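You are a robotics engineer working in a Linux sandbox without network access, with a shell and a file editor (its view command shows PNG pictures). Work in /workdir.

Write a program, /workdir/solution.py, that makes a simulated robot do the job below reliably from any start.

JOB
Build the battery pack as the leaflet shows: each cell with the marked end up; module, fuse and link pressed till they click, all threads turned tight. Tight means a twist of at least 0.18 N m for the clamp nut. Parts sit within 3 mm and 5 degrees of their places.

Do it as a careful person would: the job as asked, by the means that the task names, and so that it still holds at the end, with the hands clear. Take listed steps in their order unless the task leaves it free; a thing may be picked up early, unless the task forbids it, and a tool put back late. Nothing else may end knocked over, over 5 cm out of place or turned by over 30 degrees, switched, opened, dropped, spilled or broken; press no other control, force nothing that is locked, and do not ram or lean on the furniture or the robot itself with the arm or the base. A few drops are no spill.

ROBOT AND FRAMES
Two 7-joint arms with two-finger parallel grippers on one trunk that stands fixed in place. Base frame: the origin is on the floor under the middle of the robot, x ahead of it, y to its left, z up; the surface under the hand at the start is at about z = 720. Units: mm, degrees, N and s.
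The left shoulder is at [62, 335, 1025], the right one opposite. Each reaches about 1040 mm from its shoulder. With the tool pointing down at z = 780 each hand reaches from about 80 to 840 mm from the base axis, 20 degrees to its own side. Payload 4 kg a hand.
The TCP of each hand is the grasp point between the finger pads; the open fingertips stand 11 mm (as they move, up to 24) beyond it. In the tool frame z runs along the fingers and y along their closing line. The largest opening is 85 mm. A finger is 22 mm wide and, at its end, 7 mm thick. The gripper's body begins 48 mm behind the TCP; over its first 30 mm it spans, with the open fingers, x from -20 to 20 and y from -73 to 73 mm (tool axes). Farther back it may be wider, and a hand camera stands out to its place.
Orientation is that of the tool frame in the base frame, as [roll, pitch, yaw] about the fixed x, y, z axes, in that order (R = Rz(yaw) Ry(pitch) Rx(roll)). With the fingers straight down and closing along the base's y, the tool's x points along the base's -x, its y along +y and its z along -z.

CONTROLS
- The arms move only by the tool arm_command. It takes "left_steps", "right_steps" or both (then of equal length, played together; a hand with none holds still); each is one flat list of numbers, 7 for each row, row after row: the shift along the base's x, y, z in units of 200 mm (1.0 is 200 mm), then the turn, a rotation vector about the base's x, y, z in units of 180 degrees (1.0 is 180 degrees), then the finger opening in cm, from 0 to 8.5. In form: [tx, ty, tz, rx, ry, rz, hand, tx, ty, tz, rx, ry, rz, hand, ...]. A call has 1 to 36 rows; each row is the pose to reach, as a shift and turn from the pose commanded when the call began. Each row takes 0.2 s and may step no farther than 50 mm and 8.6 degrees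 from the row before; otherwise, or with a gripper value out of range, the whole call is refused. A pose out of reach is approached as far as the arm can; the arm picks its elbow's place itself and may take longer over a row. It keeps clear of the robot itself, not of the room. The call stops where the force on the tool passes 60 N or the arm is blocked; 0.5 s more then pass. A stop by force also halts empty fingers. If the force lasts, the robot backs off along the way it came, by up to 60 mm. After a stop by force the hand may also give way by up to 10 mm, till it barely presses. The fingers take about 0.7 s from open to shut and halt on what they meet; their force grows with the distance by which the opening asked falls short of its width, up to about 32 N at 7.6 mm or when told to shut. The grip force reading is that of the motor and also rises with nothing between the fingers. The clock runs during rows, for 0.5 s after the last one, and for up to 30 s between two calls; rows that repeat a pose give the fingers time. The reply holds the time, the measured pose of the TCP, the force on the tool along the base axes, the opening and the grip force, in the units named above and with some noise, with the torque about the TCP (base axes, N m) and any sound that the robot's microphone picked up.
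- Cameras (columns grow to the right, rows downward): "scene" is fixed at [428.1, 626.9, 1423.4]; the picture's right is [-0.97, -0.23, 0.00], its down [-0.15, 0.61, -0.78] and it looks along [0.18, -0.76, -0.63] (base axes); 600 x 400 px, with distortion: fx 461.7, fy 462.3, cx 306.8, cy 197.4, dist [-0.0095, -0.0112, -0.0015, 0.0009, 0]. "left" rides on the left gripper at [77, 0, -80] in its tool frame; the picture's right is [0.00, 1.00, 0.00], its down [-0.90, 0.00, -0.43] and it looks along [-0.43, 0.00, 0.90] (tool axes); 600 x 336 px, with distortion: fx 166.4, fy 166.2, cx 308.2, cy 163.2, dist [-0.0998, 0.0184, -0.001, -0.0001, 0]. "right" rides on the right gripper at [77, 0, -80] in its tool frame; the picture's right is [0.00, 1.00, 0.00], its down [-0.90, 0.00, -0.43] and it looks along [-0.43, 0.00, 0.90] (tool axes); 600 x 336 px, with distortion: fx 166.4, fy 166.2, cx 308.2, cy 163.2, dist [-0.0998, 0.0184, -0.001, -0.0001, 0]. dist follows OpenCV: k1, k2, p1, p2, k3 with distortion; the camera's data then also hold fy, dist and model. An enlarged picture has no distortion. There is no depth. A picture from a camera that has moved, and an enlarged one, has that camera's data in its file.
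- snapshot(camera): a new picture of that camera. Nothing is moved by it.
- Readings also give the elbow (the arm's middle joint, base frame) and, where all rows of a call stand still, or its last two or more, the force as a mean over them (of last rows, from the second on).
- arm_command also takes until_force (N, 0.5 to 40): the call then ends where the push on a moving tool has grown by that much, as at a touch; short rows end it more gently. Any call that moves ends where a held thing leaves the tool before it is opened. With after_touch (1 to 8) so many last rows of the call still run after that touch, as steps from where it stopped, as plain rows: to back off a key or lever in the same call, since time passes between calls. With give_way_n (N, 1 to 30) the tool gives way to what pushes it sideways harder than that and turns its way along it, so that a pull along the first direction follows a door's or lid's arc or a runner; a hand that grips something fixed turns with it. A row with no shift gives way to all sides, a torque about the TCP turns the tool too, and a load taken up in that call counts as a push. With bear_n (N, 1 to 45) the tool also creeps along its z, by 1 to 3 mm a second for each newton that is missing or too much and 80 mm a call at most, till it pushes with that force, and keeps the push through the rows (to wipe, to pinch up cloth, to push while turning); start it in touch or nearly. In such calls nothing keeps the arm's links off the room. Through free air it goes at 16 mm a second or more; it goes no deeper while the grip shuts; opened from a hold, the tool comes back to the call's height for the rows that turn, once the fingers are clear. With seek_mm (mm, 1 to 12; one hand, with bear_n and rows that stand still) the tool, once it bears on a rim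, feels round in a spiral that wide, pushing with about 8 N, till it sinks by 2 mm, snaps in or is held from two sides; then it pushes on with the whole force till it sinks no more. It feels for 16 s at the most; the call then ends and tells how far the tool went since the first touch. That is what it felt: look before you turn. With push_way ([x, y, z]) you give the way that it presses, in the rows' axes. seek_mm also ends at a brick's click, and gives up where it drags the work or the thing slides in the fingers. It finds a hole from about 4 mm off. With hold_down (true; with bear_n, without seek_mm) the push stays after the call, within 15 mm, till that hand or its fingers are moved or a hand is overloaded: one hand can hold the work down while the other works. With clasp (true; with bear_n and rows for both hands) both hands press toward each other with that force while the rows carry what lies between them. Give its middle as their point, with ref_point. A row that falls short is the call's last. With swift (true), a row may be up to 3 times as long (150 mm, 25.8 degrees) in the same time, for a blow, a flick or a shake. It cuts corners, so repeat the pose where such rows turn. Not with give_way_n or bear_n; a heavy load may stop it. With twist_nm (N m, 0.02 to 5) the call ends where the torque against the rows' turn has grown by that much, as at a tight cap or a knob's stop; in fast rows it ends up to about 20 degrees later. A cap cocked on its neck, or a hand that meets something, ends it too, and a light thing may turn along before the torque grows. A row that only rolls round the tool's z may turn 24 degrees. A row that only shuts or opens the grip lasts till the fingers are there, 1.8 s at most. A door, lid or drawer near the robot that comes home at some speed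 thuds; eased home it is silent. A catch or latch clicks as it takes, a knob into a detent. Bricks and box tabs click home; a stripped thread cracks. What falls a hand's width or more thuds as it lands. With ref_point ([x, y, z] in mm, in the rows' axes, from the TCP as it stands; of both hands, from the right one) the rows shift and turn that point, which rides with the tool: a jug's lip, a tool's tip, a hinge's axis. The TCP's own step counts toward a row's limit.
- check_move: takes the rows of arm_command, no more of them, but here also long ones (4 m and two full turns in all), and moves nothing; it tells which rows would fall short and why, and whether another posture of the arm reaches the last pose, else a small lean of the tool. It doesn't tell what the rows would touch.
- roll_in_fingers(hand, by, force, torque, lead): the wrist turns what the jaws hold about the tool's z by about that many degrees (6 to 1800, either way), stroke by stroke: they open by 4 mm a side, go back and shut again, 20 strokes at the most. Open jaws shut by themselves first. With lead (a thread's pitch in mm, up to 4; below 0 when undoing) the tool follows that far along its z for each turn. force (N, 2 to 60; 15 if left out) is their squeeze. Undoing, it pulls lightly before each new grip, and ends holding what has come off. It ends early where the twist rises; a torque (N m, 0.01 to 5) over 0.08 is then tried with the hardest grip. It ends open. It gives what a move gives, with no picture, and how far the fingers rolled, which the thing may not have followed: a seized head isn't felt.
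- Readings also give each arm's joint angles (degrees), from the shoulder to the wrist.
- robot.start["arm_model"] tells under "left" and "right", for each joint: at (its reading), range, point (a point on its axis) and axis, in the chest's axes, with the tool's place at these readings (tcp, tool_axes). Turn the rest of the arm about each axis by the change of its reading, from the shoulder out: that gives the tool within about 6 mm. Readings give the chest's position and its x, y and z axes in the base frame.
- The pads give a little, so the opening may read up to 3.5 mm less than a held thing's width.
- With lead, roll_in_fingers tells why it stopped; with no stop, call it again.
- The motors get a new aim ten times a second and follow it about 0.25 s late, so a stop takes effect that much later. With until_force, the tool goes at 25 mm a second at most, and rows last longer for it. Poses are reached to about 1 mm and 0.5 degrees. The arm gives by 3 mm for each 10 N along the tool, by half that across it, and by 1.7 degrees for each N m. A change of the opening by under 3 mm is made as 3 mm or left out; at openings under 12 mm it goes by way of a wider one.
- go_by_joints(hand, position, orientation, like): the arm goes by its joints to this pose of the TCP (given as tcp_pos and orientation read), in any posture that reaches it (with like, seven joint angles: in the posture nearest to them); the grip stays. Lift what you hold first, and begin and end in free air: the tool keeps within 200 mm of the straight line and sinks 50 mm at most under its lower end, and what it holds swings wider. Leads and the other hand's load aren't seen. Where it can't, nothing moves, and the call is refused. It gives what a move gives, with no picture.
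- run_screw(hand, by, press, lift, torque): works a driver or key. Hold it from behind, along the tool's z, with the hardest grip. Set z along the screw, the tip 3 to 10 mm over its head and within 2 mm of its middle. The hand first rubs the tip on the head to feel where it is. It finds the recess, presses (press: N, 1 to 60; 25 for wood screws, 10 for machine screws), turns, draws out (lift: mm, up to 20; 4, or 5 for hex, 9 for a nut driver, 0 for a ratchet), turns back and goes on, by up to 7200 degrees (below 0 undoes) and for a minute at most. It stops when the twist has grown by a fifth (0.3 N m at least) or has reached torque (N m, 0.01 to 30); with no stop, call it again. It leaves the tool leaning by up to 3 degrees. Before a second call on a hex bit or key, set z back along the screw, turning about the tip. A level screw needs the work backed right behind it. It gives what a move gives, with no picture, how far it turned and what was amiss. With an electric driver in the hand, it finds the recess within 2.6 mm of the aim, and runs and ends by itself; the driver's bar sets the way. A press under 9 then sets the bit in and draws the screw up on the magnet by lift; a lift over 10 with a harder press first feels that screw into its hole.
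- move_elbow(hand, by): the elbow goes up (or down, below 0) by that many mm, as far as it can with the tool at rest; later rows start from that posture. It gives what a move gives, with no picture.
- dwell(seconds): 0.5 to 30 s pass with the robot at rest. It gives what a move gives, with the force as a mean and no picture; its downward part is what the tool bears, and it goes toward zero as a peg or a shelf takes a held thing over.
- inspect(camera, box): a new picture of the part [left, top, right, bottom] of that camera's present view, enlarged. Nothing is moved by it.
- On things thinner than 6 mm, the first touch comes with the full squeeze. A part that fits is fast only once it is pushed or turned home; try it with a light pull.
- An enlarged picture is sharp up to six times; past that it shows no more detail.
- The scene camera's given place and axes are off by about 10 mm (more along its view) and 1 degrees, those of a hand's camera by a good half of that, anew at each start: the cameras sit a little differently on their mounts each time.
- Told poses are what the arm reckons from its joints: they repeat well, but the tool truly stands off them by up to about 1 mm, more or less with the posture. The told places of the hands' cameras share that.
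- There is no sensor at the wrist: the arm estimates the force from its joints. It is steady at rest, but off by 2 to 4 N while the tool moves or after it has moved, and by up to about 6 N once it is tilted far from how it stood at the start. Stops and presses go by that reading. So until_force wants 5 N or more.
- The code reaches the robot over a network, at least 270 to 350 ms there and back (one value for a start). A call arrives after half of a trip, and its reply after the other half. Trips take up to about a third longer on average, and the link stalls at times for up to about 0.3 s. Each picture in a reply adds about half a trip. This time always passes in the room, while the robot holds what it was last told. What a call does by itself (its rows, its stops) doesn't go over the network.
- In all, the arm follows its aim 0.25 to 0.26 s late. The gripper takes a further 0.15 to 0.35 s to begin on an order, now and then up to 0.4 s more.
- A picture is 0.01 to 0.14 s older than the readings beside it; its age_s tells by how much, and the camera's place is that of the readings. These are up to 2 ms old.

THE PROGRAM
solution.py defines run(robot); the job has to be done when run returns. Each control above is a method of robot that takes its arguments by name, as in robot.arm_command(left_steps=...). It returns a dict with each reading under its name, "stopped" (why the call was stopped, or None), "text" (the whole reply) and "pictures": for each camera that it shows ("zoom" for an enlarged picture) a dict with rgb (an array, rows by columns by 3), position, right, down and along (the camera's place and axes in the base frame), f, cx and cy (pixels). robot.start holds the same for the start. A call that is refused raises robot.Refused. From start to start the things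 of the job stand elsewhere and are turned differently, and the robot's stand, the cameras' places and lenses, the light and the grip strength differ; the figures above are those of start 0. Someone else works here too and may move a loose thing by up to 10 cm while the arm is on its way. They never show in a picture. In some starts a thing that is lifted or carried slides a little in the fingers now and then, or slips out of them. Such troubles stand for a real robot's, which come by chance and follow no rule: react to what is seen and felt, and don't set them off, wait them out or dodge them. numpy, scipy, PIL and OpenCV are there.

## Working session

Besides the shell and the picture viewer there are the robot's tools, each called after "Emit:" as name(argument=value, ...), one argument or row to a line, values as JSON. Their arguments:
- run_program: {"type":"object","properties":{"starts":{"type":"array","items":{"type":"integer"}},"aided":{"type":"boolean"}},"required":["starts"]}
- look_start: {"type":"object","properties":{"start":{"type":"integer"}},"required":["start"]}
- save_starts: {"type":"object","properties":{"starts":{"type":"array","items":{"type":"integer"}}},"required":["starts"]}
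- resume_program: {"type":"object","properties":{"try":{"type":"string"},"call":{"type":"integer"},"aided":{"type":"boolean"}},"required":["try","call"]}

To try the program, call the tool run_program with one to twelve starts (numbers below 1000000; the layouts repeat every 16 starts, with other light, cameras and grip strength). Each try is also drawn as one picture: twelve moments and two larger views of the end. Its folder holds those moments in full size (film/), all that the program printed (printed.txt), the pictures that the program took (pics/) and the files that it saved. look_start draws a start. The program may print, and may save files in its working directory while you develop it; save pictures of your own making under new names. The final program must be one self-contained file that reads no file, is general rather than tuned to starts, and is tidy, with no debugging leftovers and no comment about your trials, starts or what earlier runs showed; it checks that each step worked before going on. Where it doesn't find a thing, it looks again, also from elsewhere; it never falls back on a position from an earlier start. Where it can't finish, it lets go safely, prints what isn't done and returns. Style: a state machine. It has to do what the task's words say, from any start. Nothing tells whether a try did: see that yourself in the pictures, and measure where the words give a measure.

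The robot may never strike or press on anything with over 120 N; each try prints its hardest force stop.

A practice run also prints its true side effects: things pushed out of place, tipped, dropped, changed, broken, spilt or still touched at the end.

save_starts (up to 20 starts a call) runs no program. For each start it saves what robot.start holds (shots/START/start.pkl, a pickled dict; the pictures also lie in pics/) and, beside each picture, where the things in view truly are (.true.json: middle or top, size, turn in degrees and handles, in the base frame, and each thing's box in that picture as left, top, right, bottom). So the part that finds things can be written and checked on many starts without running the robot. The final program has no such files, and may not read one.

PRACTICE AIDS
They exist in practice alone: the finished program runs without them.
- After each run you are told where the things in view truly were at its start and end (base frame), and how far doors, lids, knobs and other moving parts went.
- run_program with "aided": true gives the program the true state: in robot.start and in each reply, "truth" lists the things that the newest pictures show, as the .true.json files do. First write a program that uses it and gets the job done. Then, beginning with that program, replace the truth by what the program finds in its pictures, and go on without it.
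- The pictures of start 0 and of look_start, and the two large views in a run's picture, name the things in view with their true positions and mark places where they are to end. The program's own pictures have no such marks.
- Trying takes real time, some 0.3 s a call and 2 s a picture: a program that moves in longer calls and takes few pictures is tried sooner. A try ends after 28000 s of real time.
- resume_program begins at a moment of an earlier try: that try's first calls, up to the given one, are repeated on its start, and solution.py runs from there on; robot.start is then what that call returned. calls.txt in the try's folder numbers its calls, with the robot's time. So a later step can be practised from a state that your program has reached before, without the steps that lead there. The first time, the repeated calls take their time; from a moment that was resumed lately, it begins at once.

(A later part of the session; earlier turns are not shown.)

```bash
cd /workdir; cat src/c_view.py src/c_vision.py
```

```text
# ---------------------------------------------------------------- pictures

HIDDEN = 255


def picture_pose(picture):
    pose = np.eye(4)
    axes = np.array([picture["right"], picture["down"], picture["along"]]).T
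    pose[:3, :3], pose[:3, 3] = Rotation.from_matrix(axes).as_matrix(), picture["position"]
    return pose


class Camera:
    """A hand camera: where it is said to sit, the measured correction to that, and its colour cast."""

    def __init__(self, picture, tool):
        self.f, self.centre = picture["f"], np.array([picture["cx"], picture["cy"]])
        self.distortion = picture["dist"][:2]
        self.size = np.array(picture["rgb"].shape[1::-1], float)
        self.told = inv(tool) @ picture_pose(picture)
        self.correction = np.eye(4)
        self.gain = np.ones(3)
        self.offset = np.eye(4)     # the true tool in the frame that its arm reckons
        self.rise = 0.0             # and how much higher that arm stands

    def true_tool(self, told):
        return shifted(told @ self.offset, UP * self.rise)

    @property
    def on_tool(self):
        return self.told @ self.correction

    def box_round(self, tool, points):
        local = apply(inv(tool @ self.on_tool), points)
        flat = np.clip(local[:, :2] / np.maximum(local[:, 2:], 1), -2, 2)
        radius = np.minimum(dot(flat, flat), 4)[:, None]
        pixels = self.centre + self.f * flat * (1 + self.distortion[0] * radius + self.distortion[1] * radius ** 2)
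        low, high = np.clip(pixels.min(axis=0), 0, self.size), np.clip(pixels.max(axis=0), 0, self.size)
        half = np.clip((high - low) / 2 + 2, self.size / 12, self.size / 2)
        middle = np.clip((low + high) / 2, half, self.size - half)
        return np.clip(np.r_[middle - half, middle + half], 0, np.r_[self.size, self.size])


class View:
    """An undistorted picture, with the pose and the opening of the hand that took it."""

    def __init__(self, picture, camera, opening):
        self.rgb, self.f, self.centre = picture["rgb"], picture["f"], np.array([picture["cx"], picture["cy"]])
        self.camera, self.told, self.opening = camera, picture_pose(picture), opening

    @property
    def tool(self):
        return self.camera.true_tool(self.told @ inv(self.camera.told))

    @property
    def pose(self):
        return self.tool @ self.camera.on_tool

    def project(self, points):
        pose = self.pose
        local = (points - pose[:3, 3]) @ pose[:3, :3]
        return self.centre + self.f * local[..., :2] / np.maximum(local[..., 2:], 1e-3)

    def shows(self, points, margin=0.0):
        """Which points lie in the picture, or no more than margin outside it."""
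        half = np.array(self.rgb.shape[1::-1]) / 2
        depth = (points - self.pose[:3, 3]) @ self.pose[:3, 2]
        outside = (np.abs(self.project(points) - half) - half).max(axis=1)
        return (depth > 30) & (outside * depth < margin * self.f)

    @cached_property
    def colours(self):
        """The colour code of each pixel; 0 for none of the known ones, HIDDEN behind the fingers."""
        tinted = cv2.GaussianBlur(self.rgb.astype(np.float32), (0, 0), 0.7) * np.float32(self.camera.gain / 255)
        hsv = cv2.cvtColor(tinted, cv2.COLOR_RGB2HSV)
        hsv[..., 0] = (hsv[..., 0] + 60) % 360 - 60
        codes = np.zeros(hsv.shape[:2], np.uint8)
        for name, ranges in reversed(COLOURS.items()):
            codes[cv2.inRange(hsv, *np.transpose(ranges)) > 0] = COLOUR_CODE[name]
        for box in gripper_boxes(self.opening)[:6] + [[-1.0] * 3, [1.0] * 3]:
            pixels = self.project(apply(self.tool, box_corners(box[None])))
            cv2.fillConvexPoly(codes, cv2.convexHull(pixels.round().astype(np.int32)), HIDDEN)
        return np.pad(codes[1:-1, 1:-1], 1, constant_values=HIDDEN)

    def refresh(self):
        """To be called when the camera's calibration has changed."""
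        self.__dict__.pop("colours", None)

    def colour_at(self, pixels):
        height, width = self.colours.shape
        return self.colours[np.clip(pixels[..., 1] + 0.5, 0, height - 1).astype(int),
                            np.clip(pixels[..., 0] + 0.5, 0, width - 1).astype(int)]

    def rgb_at(self, pixels):
        return cv2.remap(self.rgb, pixels.astype(np.float32), None, cv2.INTER_LINEAR).astype(np.float32)


def balance_colours(camera, views):
    """Sets the camera's gains so that the mat, the commonest bluish thing on the bench, has its tint."""
    bench = grid(spaced(500, 760, 6), spaced(-350, 300, 6), [TABLE])
    seen = np.vstack([view.rgb_at(view.project(bench)[None])[0] for view in views])
    seen = seen[seen.sum(axis=1) > 120]
    blueness = (seen[:, 2] - seen[:, 0]) / seen.sum(axis=1)
    camera.gain = MAT_TINT / np.median(seen[blueness > np.median(blueness)], axis=0)


# ---------------------------------------------------------------- finding things in pictures

def likeness(kind, views, turn, places, most=400):
    """How well the part, so turned, fits the views at each of these places: about 1 at best."""
    points, normals, codes = kind.spots
    points, normals, halo, halo_normals = (apply(turn, each) for each in (points, normals, *kind.halo))
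    chosen = sample(np.flatnonzero((points[:, 2] > kind.buried) & (normals[:, 2] > -0.9)), most)
    points, normals, codes = points[chosen], normals[chosen], codes[chosen]
    halo, halo_normals = sample(halo, most // 2), sample(halo_normals, most // 2)
    groups = 1.0 * (codes[:, None] == np.unique(codes))
    credit, seen = np.zeros((2, len(places), groups.shape[1]))
    spill, around = np.zeros((2, len(places)))
    for view in views:
        shown = view.shows(places, margin=np.ptp(points, axis=0).max() / 2)
        toward = unit(view.pose[:3, 3] - places[shown])
        colours = view.colour_at(view.project(places[shown, None] + points))
        weights = np.maximum(toward @ normals.T - 0.15, 0) * (colours != HIDDEN)
        credit[shown] += (weights * ((colours == codes) - 0.5 * (colours == COLOUR_CODE["mat"]))) @ groups
        seen[shown] += weights @ groups
        colours = view.colour_at(view.project(places[shown, None] + halo))
        weights = (np.abs(toward @ halo_normals.T) < 0.5) & (colours != HIDDEN)
        spill[shown] += (weights & (colours == COLOUR_CODE[kind.colour])).sum(axis=1)
        around[shown] += weights.sum(axis=1)
    shares = np.sqrt(seen)
    return dot(shares, credit / (seen + 0.5)) / (shares.sum(axis=1) + 0.1) - 0.8 * spill / (around + 1)


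def likeness_at(kind, views, pose):
    return likeness(kind, views, shifted(pose, -pose[:3, 3]), pose[None, :3, 3])[0]


def coloured_places(colour, views, places, margin):
    """Those places near which the colour shows in a fair share of the views."""
    votes, voters = np.zeros((2, len(places)))
    offsets = grid([-margin, 0, margin], [-margin, 0, margin], [0])
    for view in views:
        shown = np.flatnonzero(view.shows(places))
        colours = view.colour_at(view.project(places[shown, None] + offsets))
        votes[shown] += (colours == COLOUR_CODE[colour]).any(axis=1)
        voters[shown] += (colours != HIDDEN).all(axis=1)
    return places[votes > 0.45 * voters]


def search(kind, views, area, rests, most=1, floors=0.0):
    """The likeliest poses, well apart, with their likeness.

    A rest is a height over the table with the turns to try there. The floors tell how high each place is filled.
    """
    found = []
    for height, turns in rests:
        places = np.c_[area, np.full(len(area), TABLE + height)][np.full(len(area), height) > floors]
        places = coloured_places(kind.colour, views, places, 0.42 * kind.size[0])
        rough = sample(places, 20000 // len(turns))
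        if len(places):
            scores = np.array([likeness(kind, views, turn, rough, 50) for turn in turns])
            leads = np.argsort(-scores, axis=None)[:15 + 6 * most]
            for which in np.unique(leads // len(rough)):
                near = cKDTree(rough[leads[leads // len(rough) == which] % len(rough)]).query(places)[0] < 14
                found += [(score, shifted(turns[which], place))
                          for score, place in zip(likeness(kind, views, turns[which], places[near]), places[near])]
    best = []
    for score, pose in sorted(found, key=lambda entry: -entry[0]):
        if len(best) < most and all(norm(pose[:2, 3] - other[:2, 3]) > 17 for _, other in best):
            best.append((score, pose))
    return best


def outline_points(kind, solid, pose, view):
    """Points where a vivid colour ends on the outline of one solid of a part.

    Returns the points, the directions out of that colour in the picture, and the colour's codes.
    """
    pixels = view.project(apply(pose, solid.corners))
    starts = cv2.convexHull(pixels.astype(np.float32), returnPoints=False).ravel()
    ends = np.roll(starts, -1)
    sides = pixels[ends] - pixels[starts]
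    lengths = np.r_[0, np.cumsum(norm(solid.corners[ends] - solid.corners[starts], axis=1))]
    along = spaced(0.4, lengths[-1] - 0.4, max(lengths[-1] / 160, 1.2))
    side = np.searchsorted(lengths, along) - 1
    share = ((along - lengths[side]) / np.diff(lengths)[side])[:, None]
    points = solid.corners[starts[side]] * (1 - share) + solid.corners[ends[side]] * share
    outward = unit(sides[side, ::-1] * [1, -1])
    outward *= np.sign(dot(outward, pixels[starts[side]] - pixels.mean(axis=0)))[:, None]
    camera = inv(pose) @ view.pose
    eye, aside = camera[:3, 3], 0.4 * outward @ camera[:3, :2].T
    inner, outer = kind.colours_along(eye, np.vstack([points - aside, points + aside]) - eye).reshape(2, -1)
    within = points - 3 * aside
    mirrored = solid.grazed(eye, within - eye) & (view.colour_at(view.project(apply(pose, within))) != inner)
    keep = (inner == COLOUR_CODE[solid.colour]) & (outer != inner) & ~mirrored
    if COLOUR_CODE[solid.colour] not in VIVID:
        inner, outward, keep = outer, -outward, keep & np.isin(outer, VIVID)
    return apply(pose, points[keep]), outward[keep], inner[keep]


def outlines(kind, views, pose):
    """Each view that has any of the part's outline, with the points, directions and colours of that."""
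    found = []
    for view in views:
        pieces = [outline_points(kind, solid, pose, view) for solid in kind.solids if solid.colour]
        found.append((view, *map(np.concatenate, zip(*pieces))))
    return [outline for outline in found if len(outline[1])]


def find_edges(view, points, outward, codes, reach):
    """Where its colour ends, within reach of each outline point.

    Returns the points that could be seen, the normals of the planes from the camera through their
    edges, and which of them had an edge.
    """
    scale = view.f / norm(points.mean(axis=0) - view.pose[:3, 3])
    band = int(np.clip(round(scale), 2, 5))
    offsets = np.arange(-int(reach * scale) - 2 * band, int(reach * scale) + 2 * band + 1)
    centres = view.project(points)
    colours = view.colour_at(centres[:, None] + offsets[:, None] * outward[:, None])
    sums = [np.cumsum(mask, axis=1) for mask in (colours == codes[:, None], colours == HIDDEN)]
    inner, middle, outer = sums[0][:, :-2 * band], sums[0][:, band:-band], sums[0][:, 2 * band:]
    fall = (2 * middle - inner - outer) / band * (sums[1][:, 2 * band:] == sums[1][:, :-2 * band])
    cuts = offsets[band:-band] + 0.5
    best = np.argmax(fall - 0.3 * np.abs(cuts) / cuts[-1], axis=1)
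    edges = centres + cuts[best, None] * outward
    profile = view.rgb_at(edges[:, None] + np.linspace(-2.5, 2.5, 11)[:, None] * outward[:, None])
    contrast = profile[:, :1] - profile[:, -1:]
    inside = np.clip(dot(profile - profile[:, -1:], contrast) / (dot(contrast, contrast) + 1), 0, 1)
    edges += (inside.sum(axis=1) / 2 - 2.75)[:, None] * outward
    planes = unit(np.c_[outward, -dot(outward, edges - view.centre) / view.f] @ view.pose[:3, :3].T)
    found = fall.max(axis=1) > 0.7
    seen = found | (view.colour_at(centres) != HIDDEN)
    return points[seen], planes[seen], found[seen]


def snap_outline(kind, views, guess, spread):
    """Of many poses spread round the guess, the one with most of its outline near an edge of its colour."""
    pose, best = guess, np.zeros(6)
    for narrowing, band in ((1.0, 1.3), (0.35, 0.9), (0.12, 0.6)):
        tries = np.vstack([best, best + narrowing * np.random.default_rng(0).normal(size=(1200, 6))])
        steps, found = (tries - best) @ spread, outlines(kind, views, pose)
        every = 1 + sum(len(outline[1]) for outline in found) // 300
        hits = [np.zeros((len(steps), 1))]
        for view, *outline in found:
            points, outward, codes = (each[::every] for each in outline)
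            pixels = view.project(points + steps[:, None, :3] + np.cross(np.radians(steps[:, None, 3:]), points - pose[:3, 3]))
            across = outward * max(band * view.f / norm(pose[:3, 3] - view.pose[:3, 3]), 1.5)
            inner, outer = view.colour_at(pixels - across), view.colour_at(pixels + across)
            hits.append((inner == codes) & (outer != codes) & (outer != HIDDEN))
        winner = np.argmax(np.hstack(hits).mean(axis=1) - 0.012 * dot(tries, tries))
        pose, best = stepped(pose, steps[winner]), tries[winner]
    return pose


def fit_outline(kind, views, guess, play, axes=np.eye(3), reach=2.0):
    """Moves the part till its outlines lie on the edges in the views.

    play tells how far the guess may be off, along and about the given axes. Returns the pose and the
    share of the visible outline that lies on an edge.
    """
    spread = np.kron(np.eye(2), axes.T) * np.array(play, float)[:, None]
    pose, prior, share = snap_outline(kind, views, guess, spread), inv(spread).T, 0.0
    for reach in np.maximum(reach * np.array([1, 1, 0.6, 0.35, 0.2]), 1.2):
        rows = [np.zeros((0, 8))]
        for view, *outline in outlines(kind, views, pose):
            points, planes, found = find_edges(view, *outline, reach)
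            levers = np.radians(np.cross(points - pose[:3, 3], planes))
            rows.append(np.c_[planes, levers, dot(planes, view.pose[:3, 3] - points), found])
        rows = np.vstack(rows)
        slopes, gaps = rows[rows[:, 7] > 0, :6], rows[rows[:, 7] > 0, 6]
        if len(gaps) < 8:
            return pose, 0.0
        step, moved = np.zeros(6), step_between(guess, pose)
        for width in reach * np.array([0.8, 0.4, 0.25]):
            weights = np.sqrt(160 * len(views) / max(len(gaps), 60) / (1 + ((gaps - slopes @ step) / width) ** 2))
            step = np.linalg.lstsq(np.vstack([slopes * weights[:, None], prior]),
                                   np.r_[gaps * weights, -prior @ moved], rcond=None)[0]
        pose, share = stepped(pose, step), np.sum(np.abs(gaps - slopes @ step) < 0.8) / len(rows)
    return pose, share


def stands_at(kind, views, pose):
    """Whether the views show the part at this pose, not leaning."""
    lean = 0.1 if kind.long else 2
    found, share = fit_outline(kind, views, pose, [1.5, 1.5, 1, lean, lean, 1.5])
    step = step_between(pose, found)
    return share > (0.62 if len(views) == 1 else 0.45) and norm(step[:2]) < 4.5 and norm(step[3:5]) < 7


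def pin_contrast(kind, views, pose):
    """How clearly a part's pins stand out from what lies beside them: 0 to 1."""
    contrasts = [np.zeros(1)]
    for view, pin in itertools.product(views, kind.solids[1:] if kind.pins else []):
        aside = np.ptp(pin.outline[:, 1]) / 2 + 1.8
        points = grid([0], pin.outline[:, 1].mean() + [-aside, 0, aside], spaced(pin.bottom + 2.5, pin.top - 2, 1))
        eye = apply(inv(pose), view.pose[:3, 3])
        hidden = kind.solids[0].entry(eye, points - eye) < 1
        pixels = view.project(apply(pose, points))
        seen = ~(hidden | (view.colour_at(pixels) == HIDDEN)).reshape(3, -1).any(axis=0)
        left, middle, right = view.rgb_at(pixels.reshape(3, -1, 2))
        contrasts.append(np.sqrt(np.maximum(dot(middle - left, middle - right), 0))[seen])
    return min(np.concatenate(contrasts).mean() / 60, 1)


def fit_part(kind, views, guess, play, reach=2.0):
    """Fits a lying part and finds which way round it lies. Returns its pose, likeness and share of outline."""
    pose, share = fit_outline(kind, views, guess, play, reach=reach)
    if len(kind.lookalikes) > 1:
        pose = max((pose @ turn for turn in kind.lookalikes),
                   key=lambda pose: likeness_at(kind, views, pose) + pin_contrast(kind, views, pose))
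    return pose, likeness_at(kind, views, pose), share


# ---------------------------------------------------------------- the cradle's label

LABEL_HEIGHT = TABLE + PLATE
LABEL_CORNERS = grid([-14, 14], [-104, 104], [0, 22])
MARKS = [(slot % 2 == 1, pose) for slot, y in enumerate(SLOT_Y)
         for pose in (frame(0, y, 0), frame(8.1, y, 13.8, pitch=-90))]
MARK_CORNERS = np.vstack([apply(pose, grid([-6, 6], [-12, 12], [0])) for _, pose in MARKS])
ROW_BOX = np.array([[(8.5, -116, 0), (36, 116, 70)]])
FINGERTIPS = np.array([(11, 46.7, 8.6), (11, -46.7, 8.6)])
ROUND_FINGERTIPS = grid([11], [-68, 68], [-28, 28])
FINE = 0.25     # spacing of the samples in which marks are looked for


def readable_marks(camera, tool, screens):
    """How much of the label shows from this tool pose in the cradle's frame: 0 to 8.

    A screen is a frame that rides on the tool, with the boxes in it that block the view.
    """
    eye = tool @ camera.on_tool
    local = apply(inv(eye), MARK_CORNERS)
    clear = np.all(np.abs(local[:, :2]) < (1.2, 0.85) * local[:, 2:], axis=1)
    for pose, boxes in [(np.eye(4), ROW_BOX)] + [(tool @ pose, boxes) for pose, boxes in screens]:
        clear &= ~crosses(boxes, apply(inv(pose), eye[:3, 3]), apply(inv(pose), MARK_CORNERS))
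    facing = [angle(eye[:3, 3] - pose[:3, 3], pose[:3, 2]) < 60 for _, pose in MARKS]
    return (clear.reshape(-1, 4).all(axis=1) & facing).reshape(-1, 2).any(axis=1).sum()


def summit(profile):
    """Where a profile peaks, in samples from its middle; NaN if it does so at one of its ends."""
    at = np.argmax(profile)
    if not 0 < at < len(profile) - 1:
        return np.nan
    low, top, high = profile[at - 1:at + 2]
    return at - (len(profile) - 1) / 2 + (low - high) / (2 * (low - 2 * top + high) - 1e-9)


def flat_patch(length, width):
    """Points that cover a rectangle, as rows and columns."""
    x, y = np.meshgrid(spaced(-length / 2, length / 2, FINE), spaced(-width / 2, width / 2, FINE), indexing="ij")
    return np.stack([x, y, 0 * x], -1)


def read_marks(view, cradle):
    """The middles of the label's plus and minus marks: in the cradle's frame and in the picture."""
    patch, mark_patch = flat_patch(27, 36), flat_patch(14, 23)
    u, v = np.abs(mark_patch[..., 0]), np.abs(mark_patch[..., 1])
    minus = (v < 4) & (u < 1) | (v > 10.7) | (u > 6.2)
    found = []
    for plus, mark in MARKS:
        pose = cradle @ mark
        sight, covered = view.pose[:3, 3] - pose[:3, 3], view.colour_at(view.project(apply(pose, mark_patch[::8, ::8])))
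        if angle(sight, pose[:3, 2]) > 68 or np.any(covered == HIDDEN):
            continue
        shape = (minus | plus & (v < 1) & (u < 4.3)).astype(np.float32)
        shape = cv2.GaussianBlur(shape, (0, 0), 0.8 * norm(sight) / view.f / FINE)
        match = cv2.matchTemplate(view.rgb_at(view.project(apply(pose, patch))).min(axis=2), shape, cv2.TM_CCOEFF_NORMED)
        shift = FINE * np.array([summit(match.max(axis=1)), summit(match.max(axis=0)), 0])
        if match.max() > 0.6 and np.isfinite(shift).all():
            found.append(np.r_[mark[:3, 3], view.project(apply(pose, shift))])
    return np.reshape(found, (-1, 5))


def read_fingertips(views):
    """The tips of the light stripes on the open pads: in the tool frame and in the first of the views."""
    def colours(tip, patch):
        return np.array([view.rgb_at(view.project(apply(view.tool @ frame(*tip, pitch=-90), patch))) for view in views])

    stripe, asides, changes = (np.abs(flat_patch(1, 9)[:1, :, 1]) < 3.1).astype(np.float32), [], []
    for tip in FINGERTIPS:
        flanks = np.minimum(colours(tip, flat_patch(12, 21) - (17, 0, 0)).min(axis=3).mean(axis=(0, 1)), 110)
        asides.append(FINE * summit(cv2.matchTemplate(flanks[None], stripe, cv2.TM_CCOEFF_NORMED)[0]))
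        ends = colours(tip, flat_patch(17, 3) + (0, np.nan_to_num(asides[-1]), 0)).mean(axis=2)
        changes.append(norm(ends[:, 3:] - ends[:, :-3], axis=2).max(axis=0))
    first = np.argmax(np.max(changes, axis=0) > 0.4 * np.max(changes))
    near = np.abs(np.arange(len(changes[0])) - first - 2) < 7
    steps = np.array([(0, aside, FINE * summit(change * near)) for aside, change in zip(asides, changes)])
    if not np.isfinite(steps).all():
        raise Setback("the fingertips could not be made out")
    return np.c_[FINGERTIPS, views[0].project(apply(views[0].tool, FINGERTIPS + steps))]


def sight_label(view, near):
    """Looks for the label round this pose. Returns the cradle's rough pose and the marks, or None."""
    area = near[:2, 3] + grid(spaced(-21, 21, 3), spaced(-21, 21, 3))
    turns = [frame(yaw=heading(near) + turn) for turn in spaced(-6, 6, 2)]
    found = [pose for score, pose in search(CRADLE, [view], area, [(near[2, 3] - TABLE, turns)]) if score > 0.35]
    found += [snap_outline(CRADLE, [view], pose, np.diag([3, 4, 0, 0, 0, 1.5])) for pose in found]
    marks, pose = max(((read_marks(view, pose), pose) for pose in [near] + found), key=lambda pair: len(pair[0]))
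    if len(marks) < 3:
        return None
    pose = fit_label(view, marks, pose, rise=10)
    marks = read_marks(view, pose)
    return (pose, marks) if len(marks) >= 4 and np.ptp(marks[:, 1]) > 70 else None


def unmistakable(sighting):
    """Whether so much of the label was read that it cannot have been taken for itself two slots further on."""
    return bool(sighting) and np.ptp(sighting[1][:, 1]) > 130


def misses(view, pose, marks):
    """How far the marks of a thing at this pose lie from where they were read, in units of their accuracy."""
    points = apply(pose, marks[:, :3])
    scale = norm(view.pose[:3, 3] - points, axis=1)[:, None] / view.f
    return ((view.project(points) - marks[:, 3:]) * scale).ravel() / 0.08


def fit_label(view, marks, guess, rise=0.7):
    """The cradle's pose from the marks in one view; rise tells how far the guess may be off in height."""
    def residuals(x):
        return np.r_[misses(view, frame(*x[:3], yaw=x[3]), marks), (x[2] - guess[2, 3]) / rise]

    x = least_squares(residuals, np.r_[guess[:3, 3], heading(guess)], loss="soft_l1").x
    return frame(*x[:3], yaw=x[3])


def fit_camera(camera, sightings, guess, tip_views=()):
    """Finds the camera's place on its tool, and the tool's on its arm. Returns the cradle's pose.

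    It takes views of the label, in each of which the arm is a little off, and of the fingertips.
    """
    tips = read_fingertips(tip_views) if tip_views else None
    spread = np.repeat([1.5, 8, 0.5] + [0.5, 0.1] * len(sightings), 3)

    def residuals(x):
        pose, steps = frame(*x[:3], yaw=x[3]), x[7:].reshape(-1, 6)
        camera.offset, camera.correction = frame(*x[4:7]), stepped(np.eye(4), steps[0])
        seen = [misses(view, stepped(pose, step), marks) for (view, marks), step in zip(sightings, steps[1:])]
        seen += [misses(view, view.tool, tips) for view in tip_views[:1]]
        return np.r_[np.concatenate(seen), (x[2] - LABEL_HEIGHT) / 0.7, x[4:] / spread]

    start = np.r_[guess[:2, 3], LABEL_HEIGHT, heading(guess), 0, 0, 0, step_between(np.eye(4), camera.correction)]
    x = least_squares(residuals, np.r_[start, np.zeros(6 * len(sightings))], loss="soft_l1").x
    left = np.abs(residuals(x))
    if np.median(left) > 2 or left[-len(spread):].max() > 6:
        raise Setback("the views of the label do not agree")
    return frame(*x[:3], yaw=x[3])
```

```bash
cd /workdir; cat src/c_zbench.py src/d_hand.py
```

```text
# ---------------------------------------------------------------- the bench and what lies on it

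@dataclass(eq=False)
class Part:
    kind: Kind
    pose: np.ndarray

    @property
    def points(self):
        return apply(self.pose, self.kind.points)

    @property
    def plain_to_see(self):
        """Whether the wide views place it well enough, as they do a standing cell."""
        return self.kind is CELL and rest_near(CELL, self.pose) is not None

    @property
    def top(self):
        """The middle of its highest part."""
        corners = apply(self.pose, self.kind.corners)
        highest = corners[corners[:, 2] > corners[:, 2].max() - 1]
        return (highest.min(axis=0) + highest.max(axis=0)) / 2 + UP * np.ptp(highest[:, 2]) / 2


def count_colours(views, points, *groups):
    """For each group of colours, in how many views each point shows one of them."""
    colours = np.array([np.where(view.shows(points), view.colour_at(view.project(points)), HIDDEN) for view in views])
    return [np.isin(colours, [COLOUR_CODE[name] for name in group]).sum(axis=0) for group in groups]


class Bench:
    """The blue mat, the boards that stand behind it, and the wooden things on and beside it."""

    def __init__(self, views, cradle):
        xs, ys = spaced(380, 920, 4), spaced(-760, 680, 4)
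        floor = grid(xs, ys, [TABLE])
        blue, other = count_colours(views, floor, ["mat"], ["pale", "green"])
        mask = cv2.morphologyEx((blue > other).reshape(len(xs), -1).astype(np.uint8), cv2.MORPH_OPEN, np.ones((3, 3)))
        _, patches, sizes, _ = cv2.connectedComponentsWithStats(mask)
        self.mat = floor[(sizes[patches.ravel(), cv2.CC_STAT_AREA] > 250) & (mask.ravel() > 0)]
        if len(self.mat) < 1500:
            raise Setback("the mat was not seen")
        middle, sides, turn = cv2.minAreaRect(self.mat[:, :2].astype(np.float32))
        self.pose = frame(*middle, TABLE, yaw=(turn + 45) % 90 - 45)
        self.half = np.sort(sides) / 2 + 2
        boards = grid([self.half[0] + 18], spaced(-700, 700, 8), spaced(0, 280, 8))
        boards[:, 0] += np.minimum(0.3 * boards[:, 2], 32)
        self.boards, self.wood = apply(self.pose, boards), self.wooden_things(views, cradle)
        self.covered = NO_POINTS      # points under which something may lie unseen

    def area(self, gap, front, back, left, right):
        """Points all over the mat and these margins round it."""
        across, along = self.half
        points = grid(spaced(-across - front, across + back, gap), spaced(-along - right, along + left, gap), [0])
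        return apply(self.pose, points)[:, :2]

    def search_area(self, kind, wide):
        """Where to look for a kind of part; the next mat to the right is as green as cells and strip."""
        beside = 110 * wide
        right = 0 if kind.colour == "green" else 130 + beside
        return self.area(5 if kind.long else 3, 15 + 25 * wide, (-25 if kind.long else 5) + 30 * wide, 15 + beside, right)

    def wooden_things(self, views, cradle):
        """Fills the room that looks wooden from all sides; only beside the mat is any of it tall."""
        columns, layers = self.area(2.5, 20, 10, 20, 170), []
        columns = columns[cKDTree(cradle.points[:, :2]).query(columns)[0] > 4]
        beside = apply(inv(self.pose), np.c_[columns, np.zeros(len(columns))])[:, 1] < -self.half[1] - 10
        for height in (4, 12.5, 19, 24.5, 42, 56, 70, 85, 100):
            points = np.c_[columns, np.full(len(columns), TABLE + height)]
            wood, blue, other = count_colours(views, points, ["wood"], ["mat"],
                                              ["green", "pale", "red", "yellow", "orange"])
            solid = (wood > 1 + 4 * blue + np.where(beside, 3, 0.7) * other) & (beside | (height < 35))
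            solid[solid] = cKDTree(columns[solid]).query_ball_point(columns[solid], 6, return_length=True) > 5
            columns, beside = columns[solid], beside[solid]
            layers.append(points[solid])
        return np.vstack(layers)

    def make_room(self, parts):
        """The shaded sides of a link look wooden, and a strip hides what it lies on."""
        for part in parts:
            if part.kind is LINK:
                self.wood = self.wood[cKDTree(part.points).query(self.wood)[0] > 4.5]
            if part.kind is STRIP:
                self.covered = part.points

    def carve(self, view):
        """Drops the supposed wood through which a close view sees something blue."""
        self.wood = self.wood[count_colours([view], self.wood, ["mat", "blue"])[0] == 0]


def level_play(kind, pose, shift, turn):
    """Play along the table and about the vertical, unless such a turn would not show."""
    return [shift, shift, 0.1, 0.05, 0.05, turn if kind.period or abs(pose[2, 2]) < 0.98 else 0.05]


def rest_near(kind, pose):
    """The pose set exactly into one of the part's usual rests, or None if it does not lie nearly so."""
    for pitch, height in kind.rests:
        yaw = heading(pose @ frame(yaw=90)) - 90
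        rest = frame(*pose[:2, 3], TABLE + height, pitch=pitch, yaw=yaw)
        tilt = angle(pose[:3, 2], rest[:3, 2]) if not kind.period else norm(step_between(pose, rest)[3:])
        if abs(pose[2, 3] - rest[2, 3]) < 3 and tilt < (5 if pitch % 90 else 10):
            return rest
    return None


def resting_play(kind, pose):
    """How far a lying part may be from where the search has it; only some parts are found leaning."""
    if rest_near(kind, pose) is None:
        return [6, 6, 4, 10, 10, 10]
    return [6, 6, 3, 8, 8, 8] if any(pitch % 90 for pitch, _ in kind.rests) else level_play(kind, pose, 6, 8)


def settled(kind, pose):
    rest = None if kind.long else rest_near(kind, pose)
    return pose if rest is None else rest


def skyline(parts, area, radius=6.0):
    """How high over the table the parts reach near each place of the area."""
    points, heights = np.vstack([part.points for part in parts]), np.zeros(len(area))
    for level in range(4, 80, 4):
        distances = cKDTree(points[points[:, 2] > TABLE + level, :2]).query(area, distance_upper_bound=radius)[0]
        heights[distances < radius] = level + 4
    return heights


def find_loose(kind, views, area, rests, known, most):
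    """The likeliest parts of a kind that lie in one of these rests and clear of the known ones, with scores."""
    found = []
    for _, guess in search(kind, views, area, rests, most, skyline(known, area)):
        pose, score, share = fit_part(kind, views, guess, resting_play(kind, guess), reach=12 if kind.long else 5)
        oddness = abs(pose[2, 2] ** 2 - np.cos(np.radians(kind.rests[0][0])) ** 2)
        if score > 0.28 and share > 0.1 and pose[2, 3] > TABLE + skyline(known, pose[None, :2, 3], 3)[0] - 2:
            found.append((score + share - 0.2 * oddness, Part(kind, pose)))
    return found

# ---------------------------------------------------------------- one arm with its gripper and camera

UPPER_ARM, FOREARM, WRIST_TO_TCP = 420.8, 314.4, 309.5
LONGEST_REACH = 727.0
ELBOW_SWINGS = np.arange(0.0, 61.0, 10.0)
ROW_SHIFT, ROW_TURN, MOST_ROWS = 45.0, 8.0, 36
# A hand that pushes down gives like a spring, upward and away from its shoulder.
STIFFNESS, SLANT = 1.6, 0.45


def swing_and_twist(pose):
    """The tool's tilt from straight down as a rotation vector, and its turn about its own axis."""
    tilt = unit(np.cross(-UP, pose[:3, 2])) * angle(-UP, pose[:3, 2])
    upright = stepped(pose, np.r_[0, 0, 0, -tilt])
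    return tilt, heading(upright) + 180


class Hand:
    def __init__(self, robot, name):
        self.robot, self.name = robot, name
        self.side = 1 if name == "left" else -1
        self.shoulder = np.array([62.0, 335.0 * self.side, 1025.0])
        self.reply = robot.start
        self.aim = self.told_pose       # the pose last commanded
        self.opening = min(self.width, 85.0)
        self.camera = Camera(robot.start["pictures"][name], self.aim)
        self.calibrated = False
        self.clicked = False
        self.shunned = []               # tool poses at which something went wrong

    def call(self, control, **arguments):
        reply = getattr(self.robot, control)(**arguments)
        self.clicked |= bool(re.search("heard:.*(click|snap)", reply["text"]))
        return reply

    def reading(self, key):
        return self.reply[f"{self.name}_{key}"]

    @property
    def told_pose(self):
        return frame(*self.reading("tcp_pos"), *self.reading("orientation"))

    @property
    def pose(self):
        return self.camera.true_tool(self.told_pose)

    @property
    def width(self):
        return self.reading("width")

    # -- what the arm can reach

    def wrist_joints(self, poses):
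        """Reach, and joints 5 to 7 for each swing of the elbow, at each of these tool poses."""
        along, closing = poses[:, None, :3, 2], poses[:, None, :3, 1]
        arm = poses[:, None, :3, 3] - WRIST_TO_TCP * along - self.shoulder
        reach = norm(arm, axis=-1, keepdims=True)
        way, length = arm / reach, np.clip(reach, 150, UPPER_ARM + FOREARM - 1)
        outward = self.side * unit(np.cross(UP, way))
        swings = np.radians(ELBOW_SWINGS)[:, None]
        aside = np.cos(swings) * self.side * np.cross(way, outward) + np.sin(swings) * outward
        ahead = (length ** 2 + UPPER_ARM ** 2 - FOREARM ** 2) / (2 * length)
        elbow = ahead * way + np.sqrt(UPPER_ARM ** 2 - ahead ** 2) * aside
        forearm = unit(length * way - elbow)
        hinge = unit(np.cross(forearm, along))
        return (reach[:, 0, 0], angle_about(forearm, unit(np.cross(elbow, forearm)), hinge),
                angle(forearm, along), self.side * angle_about(along, hinge, -closing))

    def strain(self, poses, unwound=False):
        """How awkward each pose is for the arm: 0 is easy, 1 is near a limit, over 4 out of reach."""
        reach, fifth, sixth, seventh = self.wrist_joints(np.asarray(poses))
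        if unwound:
            seventh = np.unwrap(seventh, period=360, axis=0)
            seventh += 360 * np.round((self.reading("joint angles")[6] - seventh[0]) / 360)
        wrist = (excess(np.abs(fifth), 80, 40) + excess(-sixth, -40, 12) + excess(sixth, 100, 7)
                 + excess(np.abs(seventh), 140, 15) + (ELBOW_SWINGS / 80) ** 2)
        stretch = excess(reach, 560, 250) + excess(reach, 690, 30) + excess(reach, 722, 3) + excess(-reach, -330, 35)
        return wrist.min(axis=1) + stretch + excess(-self.side * np.asarray(poses)[:, 1, 3], 90, 130)

    def misgivings(self, poses):
        """A penalty for each pose that is like one at which something went wrong."""
        return sum(0.8 * ((norm(poses[:, :3, 3] - bad[:3, 3], axis=1) < 10) & (dot(poses[:, :3, 0], bad[:3, 0]) > 0.94))
                   for bad in self.shunned)

    def within_reach(self, pose, most=LONGEST_REACH - 10):
        """The pose, drawn toward the shoulder at its height as far as the reach demands."""
        arm = pose[:3, 3] - WRIST_TO_TCP * pose[:3, 2] - self.shoulder
        over = norm(arm[:2]) - np.sqrt(max(most ** 2 - arm[2] ** 2, 1))
        return shifted(pose, -max(over, 0) * unit(arm * [1, 1, 0]))

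    def can_follow(self, poses):
        every = int(np.ceil(len(poses) / MOST_ROWS))
        return "fall short" not in self.call("check_move", **self.rows(poses[::-every][::-1]))["text"]

    # -- moving

    def rows(self, poses):
        rows, last, told = [], np.zeros(3), inv(self.camera.offset)
        for pose in poses:
            shift, turn = np.split(step_between(self.aim @ told, pose @ told), 2)
            last = min(turn, turn - 360 * unit(turn), key=lambda turn: norm(turn - last))
            rows += [*shift / 200, *last / 180, self.opening / 10]
        return {f"{self.name}_steps": [float(value) for value in rows]}

    def follow(self, poses, **options):
        """Plays the poses as rows. Returns why the arm stopped, or None."""
        for first in range(0, len(poses), MOST_ROWS):
            part = poses[first:first + MOST_ROWS]
            self.reply = self.call("arm_command", **self.rows(part), **options)
            stopped = self.reply["stopped"]
            if stopped:
                way = unit((part[-1] - self.aim)[:3, 3])
                reached = shifted(self.aim, way * dot(way, (self.pose - self.aim)[:3, 3]))
                self.aim = reached if "row's line" in stopped else self.pose
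                return stopped
            self.aim = part[-1]
        return None

    def use(self, control, **arguments):
        self.reply = self.call(control, hand=self.name, **arguments)
        self.aim = self.pose

    @staticmethod
    def line(start, goal, shift=ROW_SHIFT):
        step = step_between(start, goal)
        count = max(1, int(np.ceil(max(norm(step[:3]) / shift, norm(step[3:]) / ROW_TURN))))
        return [stepped(start, step * (row + 1) / count) for row in range(count)]

    def play(self, poses):
        """Follows poses through free air, where the readings also tell what has truly been commanded."""
        stopped = self.follow(poses)
        if stopped:
            raise Setback(f"the {self.name} arm was held up: {stopped}")
        error = step_between(self.aim, self.pose)
        self.aim = stepped(self.aim, error * (1 if norm(error) > 2.5 else 0.35))

    def move(self, goal, shift=ROW_SHIFT):
        """A straight move through free air."""
        self.play(self.line(self.aim, goal, shift))

    def lift(self, height):
        self.move(self.within_reach(shifted(self.aim, UP * height), LONGEST_REACH), 8)

    def feel(self, goal, force=8, shift=4.5):
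        """A slow straight move that ends at a touch. Tells whether there was one."""
        return bool(self.follow(self.line(self.aim, goal, shift), until_force=force))

    def bear(self, force, poses, slant=SLANT, **options):
        """Pushes down with this force while following the poses. The slant keeps the push upright."""
        way = -UP - slant * unit((self.aim[:3, 3] - self.shoulder) * [1, 1, 0])
        if not self.follow(poses, bear_n=force, push_way=unit(way).tolist(), **options):
            sprung = self.reading("force")[2] / (STIFFNESS * (1 - SLANT * slant))
            self.aim = shifted(self.aim, way * (self.aim[2, 3] - self.pose[2, 3] + sprung))
            if "seek_mm" in options:
                self.aim[:2, 3] = self.pose[:2, 3]

    def rock(self, foot, size):
        """Tilts a held part to and fro about its foot under a light push, which walks it in where it jams."""
        tilts = [np.r_[0, 0, 0, way * min(1.5, 60 / span) * axis]
                 for axis, span in zip(foot[:3, :2].T, size[1::-1]) for way in (1, 1, -1, -1) * 2]
        self.bear(8, [stepped(foot, tilt) @ inv(foot) @ self.aim for tilt in tilts] + [self.aim] * 3, slant=0)

    def ease(self):
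        """Takes the push off and leaves the tool where it stands."""
        self.follow(self.line(self.aim, self.pose, 5))

    def press(self, forces, goal, foot):
        """Pushes with one force after the other till there is a click.

        The wrist gives under the load; it is turned back about the foot to the orientation of the goal.
        """
        for force in forces:
            if not self.clicked:
                turn = np.clip(step_between(self.pose, goal) * [0, 0, 0, 1, 1, 0], -2, 2)
                self.bear(force, [stepped(foot, turn) @ inv(foot) @ self.aim] * 12)
        self.ease()

    def set_opening(self, opening):
        self.opening = float(np.clip(opening, 0, 85))
        self.follow([self.aim])

    def routes(self, goal, floor, load):
        """Paths to the goal on which gripper and load cross above the floor, the easiest first."""
        points = np.vstack([box_corners(gripper_boxes(max(self.opening, self.width))), load])
        tilt, twist = swing_and_twist(self.aim)
        last_tilt, last_twist = swing_and_twist(goal)
        turn = (last_twist - twist + 180) % 360 - 180
        step, found = goal[:3, 3] - self.aim[:3, 3], []
        for turn in (turn, turn - np.copysign(360, turn)):
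            count = int(np.ceil(max(norm(step) / 40, np.hypot(turn, norm(last_tilt - tilt)) / 7.5, 1)))
            path = [self.aim]
            for share in np.linspace(0, 1, count + 1):
                pose = pointing(self.aim[:3, 3] + share * step, twist + share * turn)
                pose = stepped(pose, np.r_[0, 0, 0, tilt + share * (last_tilt - tilt)])
                pose = shifted(pose, UP * max(floor - apply(pose, points)[:, 2].min(), 0))
                path += self.line(path[-1], self.within_reach(pose, LONGEST_REACH), 30 if share == 0 else ROW_SHIFT)
            path += self.line(path[-1], goal, 20)
            found.append((self.strain(path, unwound=True).max() + count / 30, path[1:]))
        return [path for _, path in sorted(found, key=lambda route: route[0])]

    def travel(self, goal, floor, load=NO_POINTS):
        """Goes up, across and down to the goal; by way of home if the arm's posture allows no other route."""
        path = next(filter(self.can_follow, self.routes(goal, floor, load)), None)
        if not path:
            self.back_off()
            self.go_home()
            path = next(filter(self.can_follow, self.routes(goal, floor, load)), None)
        if not path:
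            self.shunned.append(goal)
            raise Setback(f"the {self.name} arm has no way to {goal[:3, 3].round()}")
        self.play(path + [goal] * 2)

    def back_off(self):
        """Goes up and toward the robot, well clear of the bench."""
        x, _, z = self.aim[:3, 3]
        self.move(self.within_reach(shifted(self.aim, UP * max(900 - z, 0))), 20)
        self.move(self.within_reach(shifted(self.aim, (min(520 - x, 0), 0, max(1000 - self.aim[2, 3], 0)))))

    def go_home(self):
        self.use("go_by_joints", position=[480, 330 * self.side, 1040], orientation=[180, 0, 180 + 40 * self.side],
                 like=[-15, 30, -20, 80, 10, 75, 120])

    # -- looking

    def viewpoint(self, target, yaw, lean, height, aside=10.0):
        """Tool pose at this height from which the target lies that many degrees off the camera's axis."""
        pose = pointing((0, 0, height), yaw, lean)
        eye = pose @ self.camera.on_tool
        sight = (eye @ frame(roll=aside))[:3, 2]
        spot = eye[:3, 3] + sight * (target[2] - eye[2, 3]) / sight[2]
        return self.within_reach(shifted(pose, target - spot))

    def look(self, points=None):
        """An enlarged picture that takes in these points, or all that the fingers leave free."""
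        box = [100, 0, 500, 225] if points is None else self.camera.box_round(self.pose, points)
        picture = self.call("inspect", camera=self.name, box=[float(edge) for edge in box])["pictures"]["zoom"]
        return View(picture, self.camera, self.width)
```

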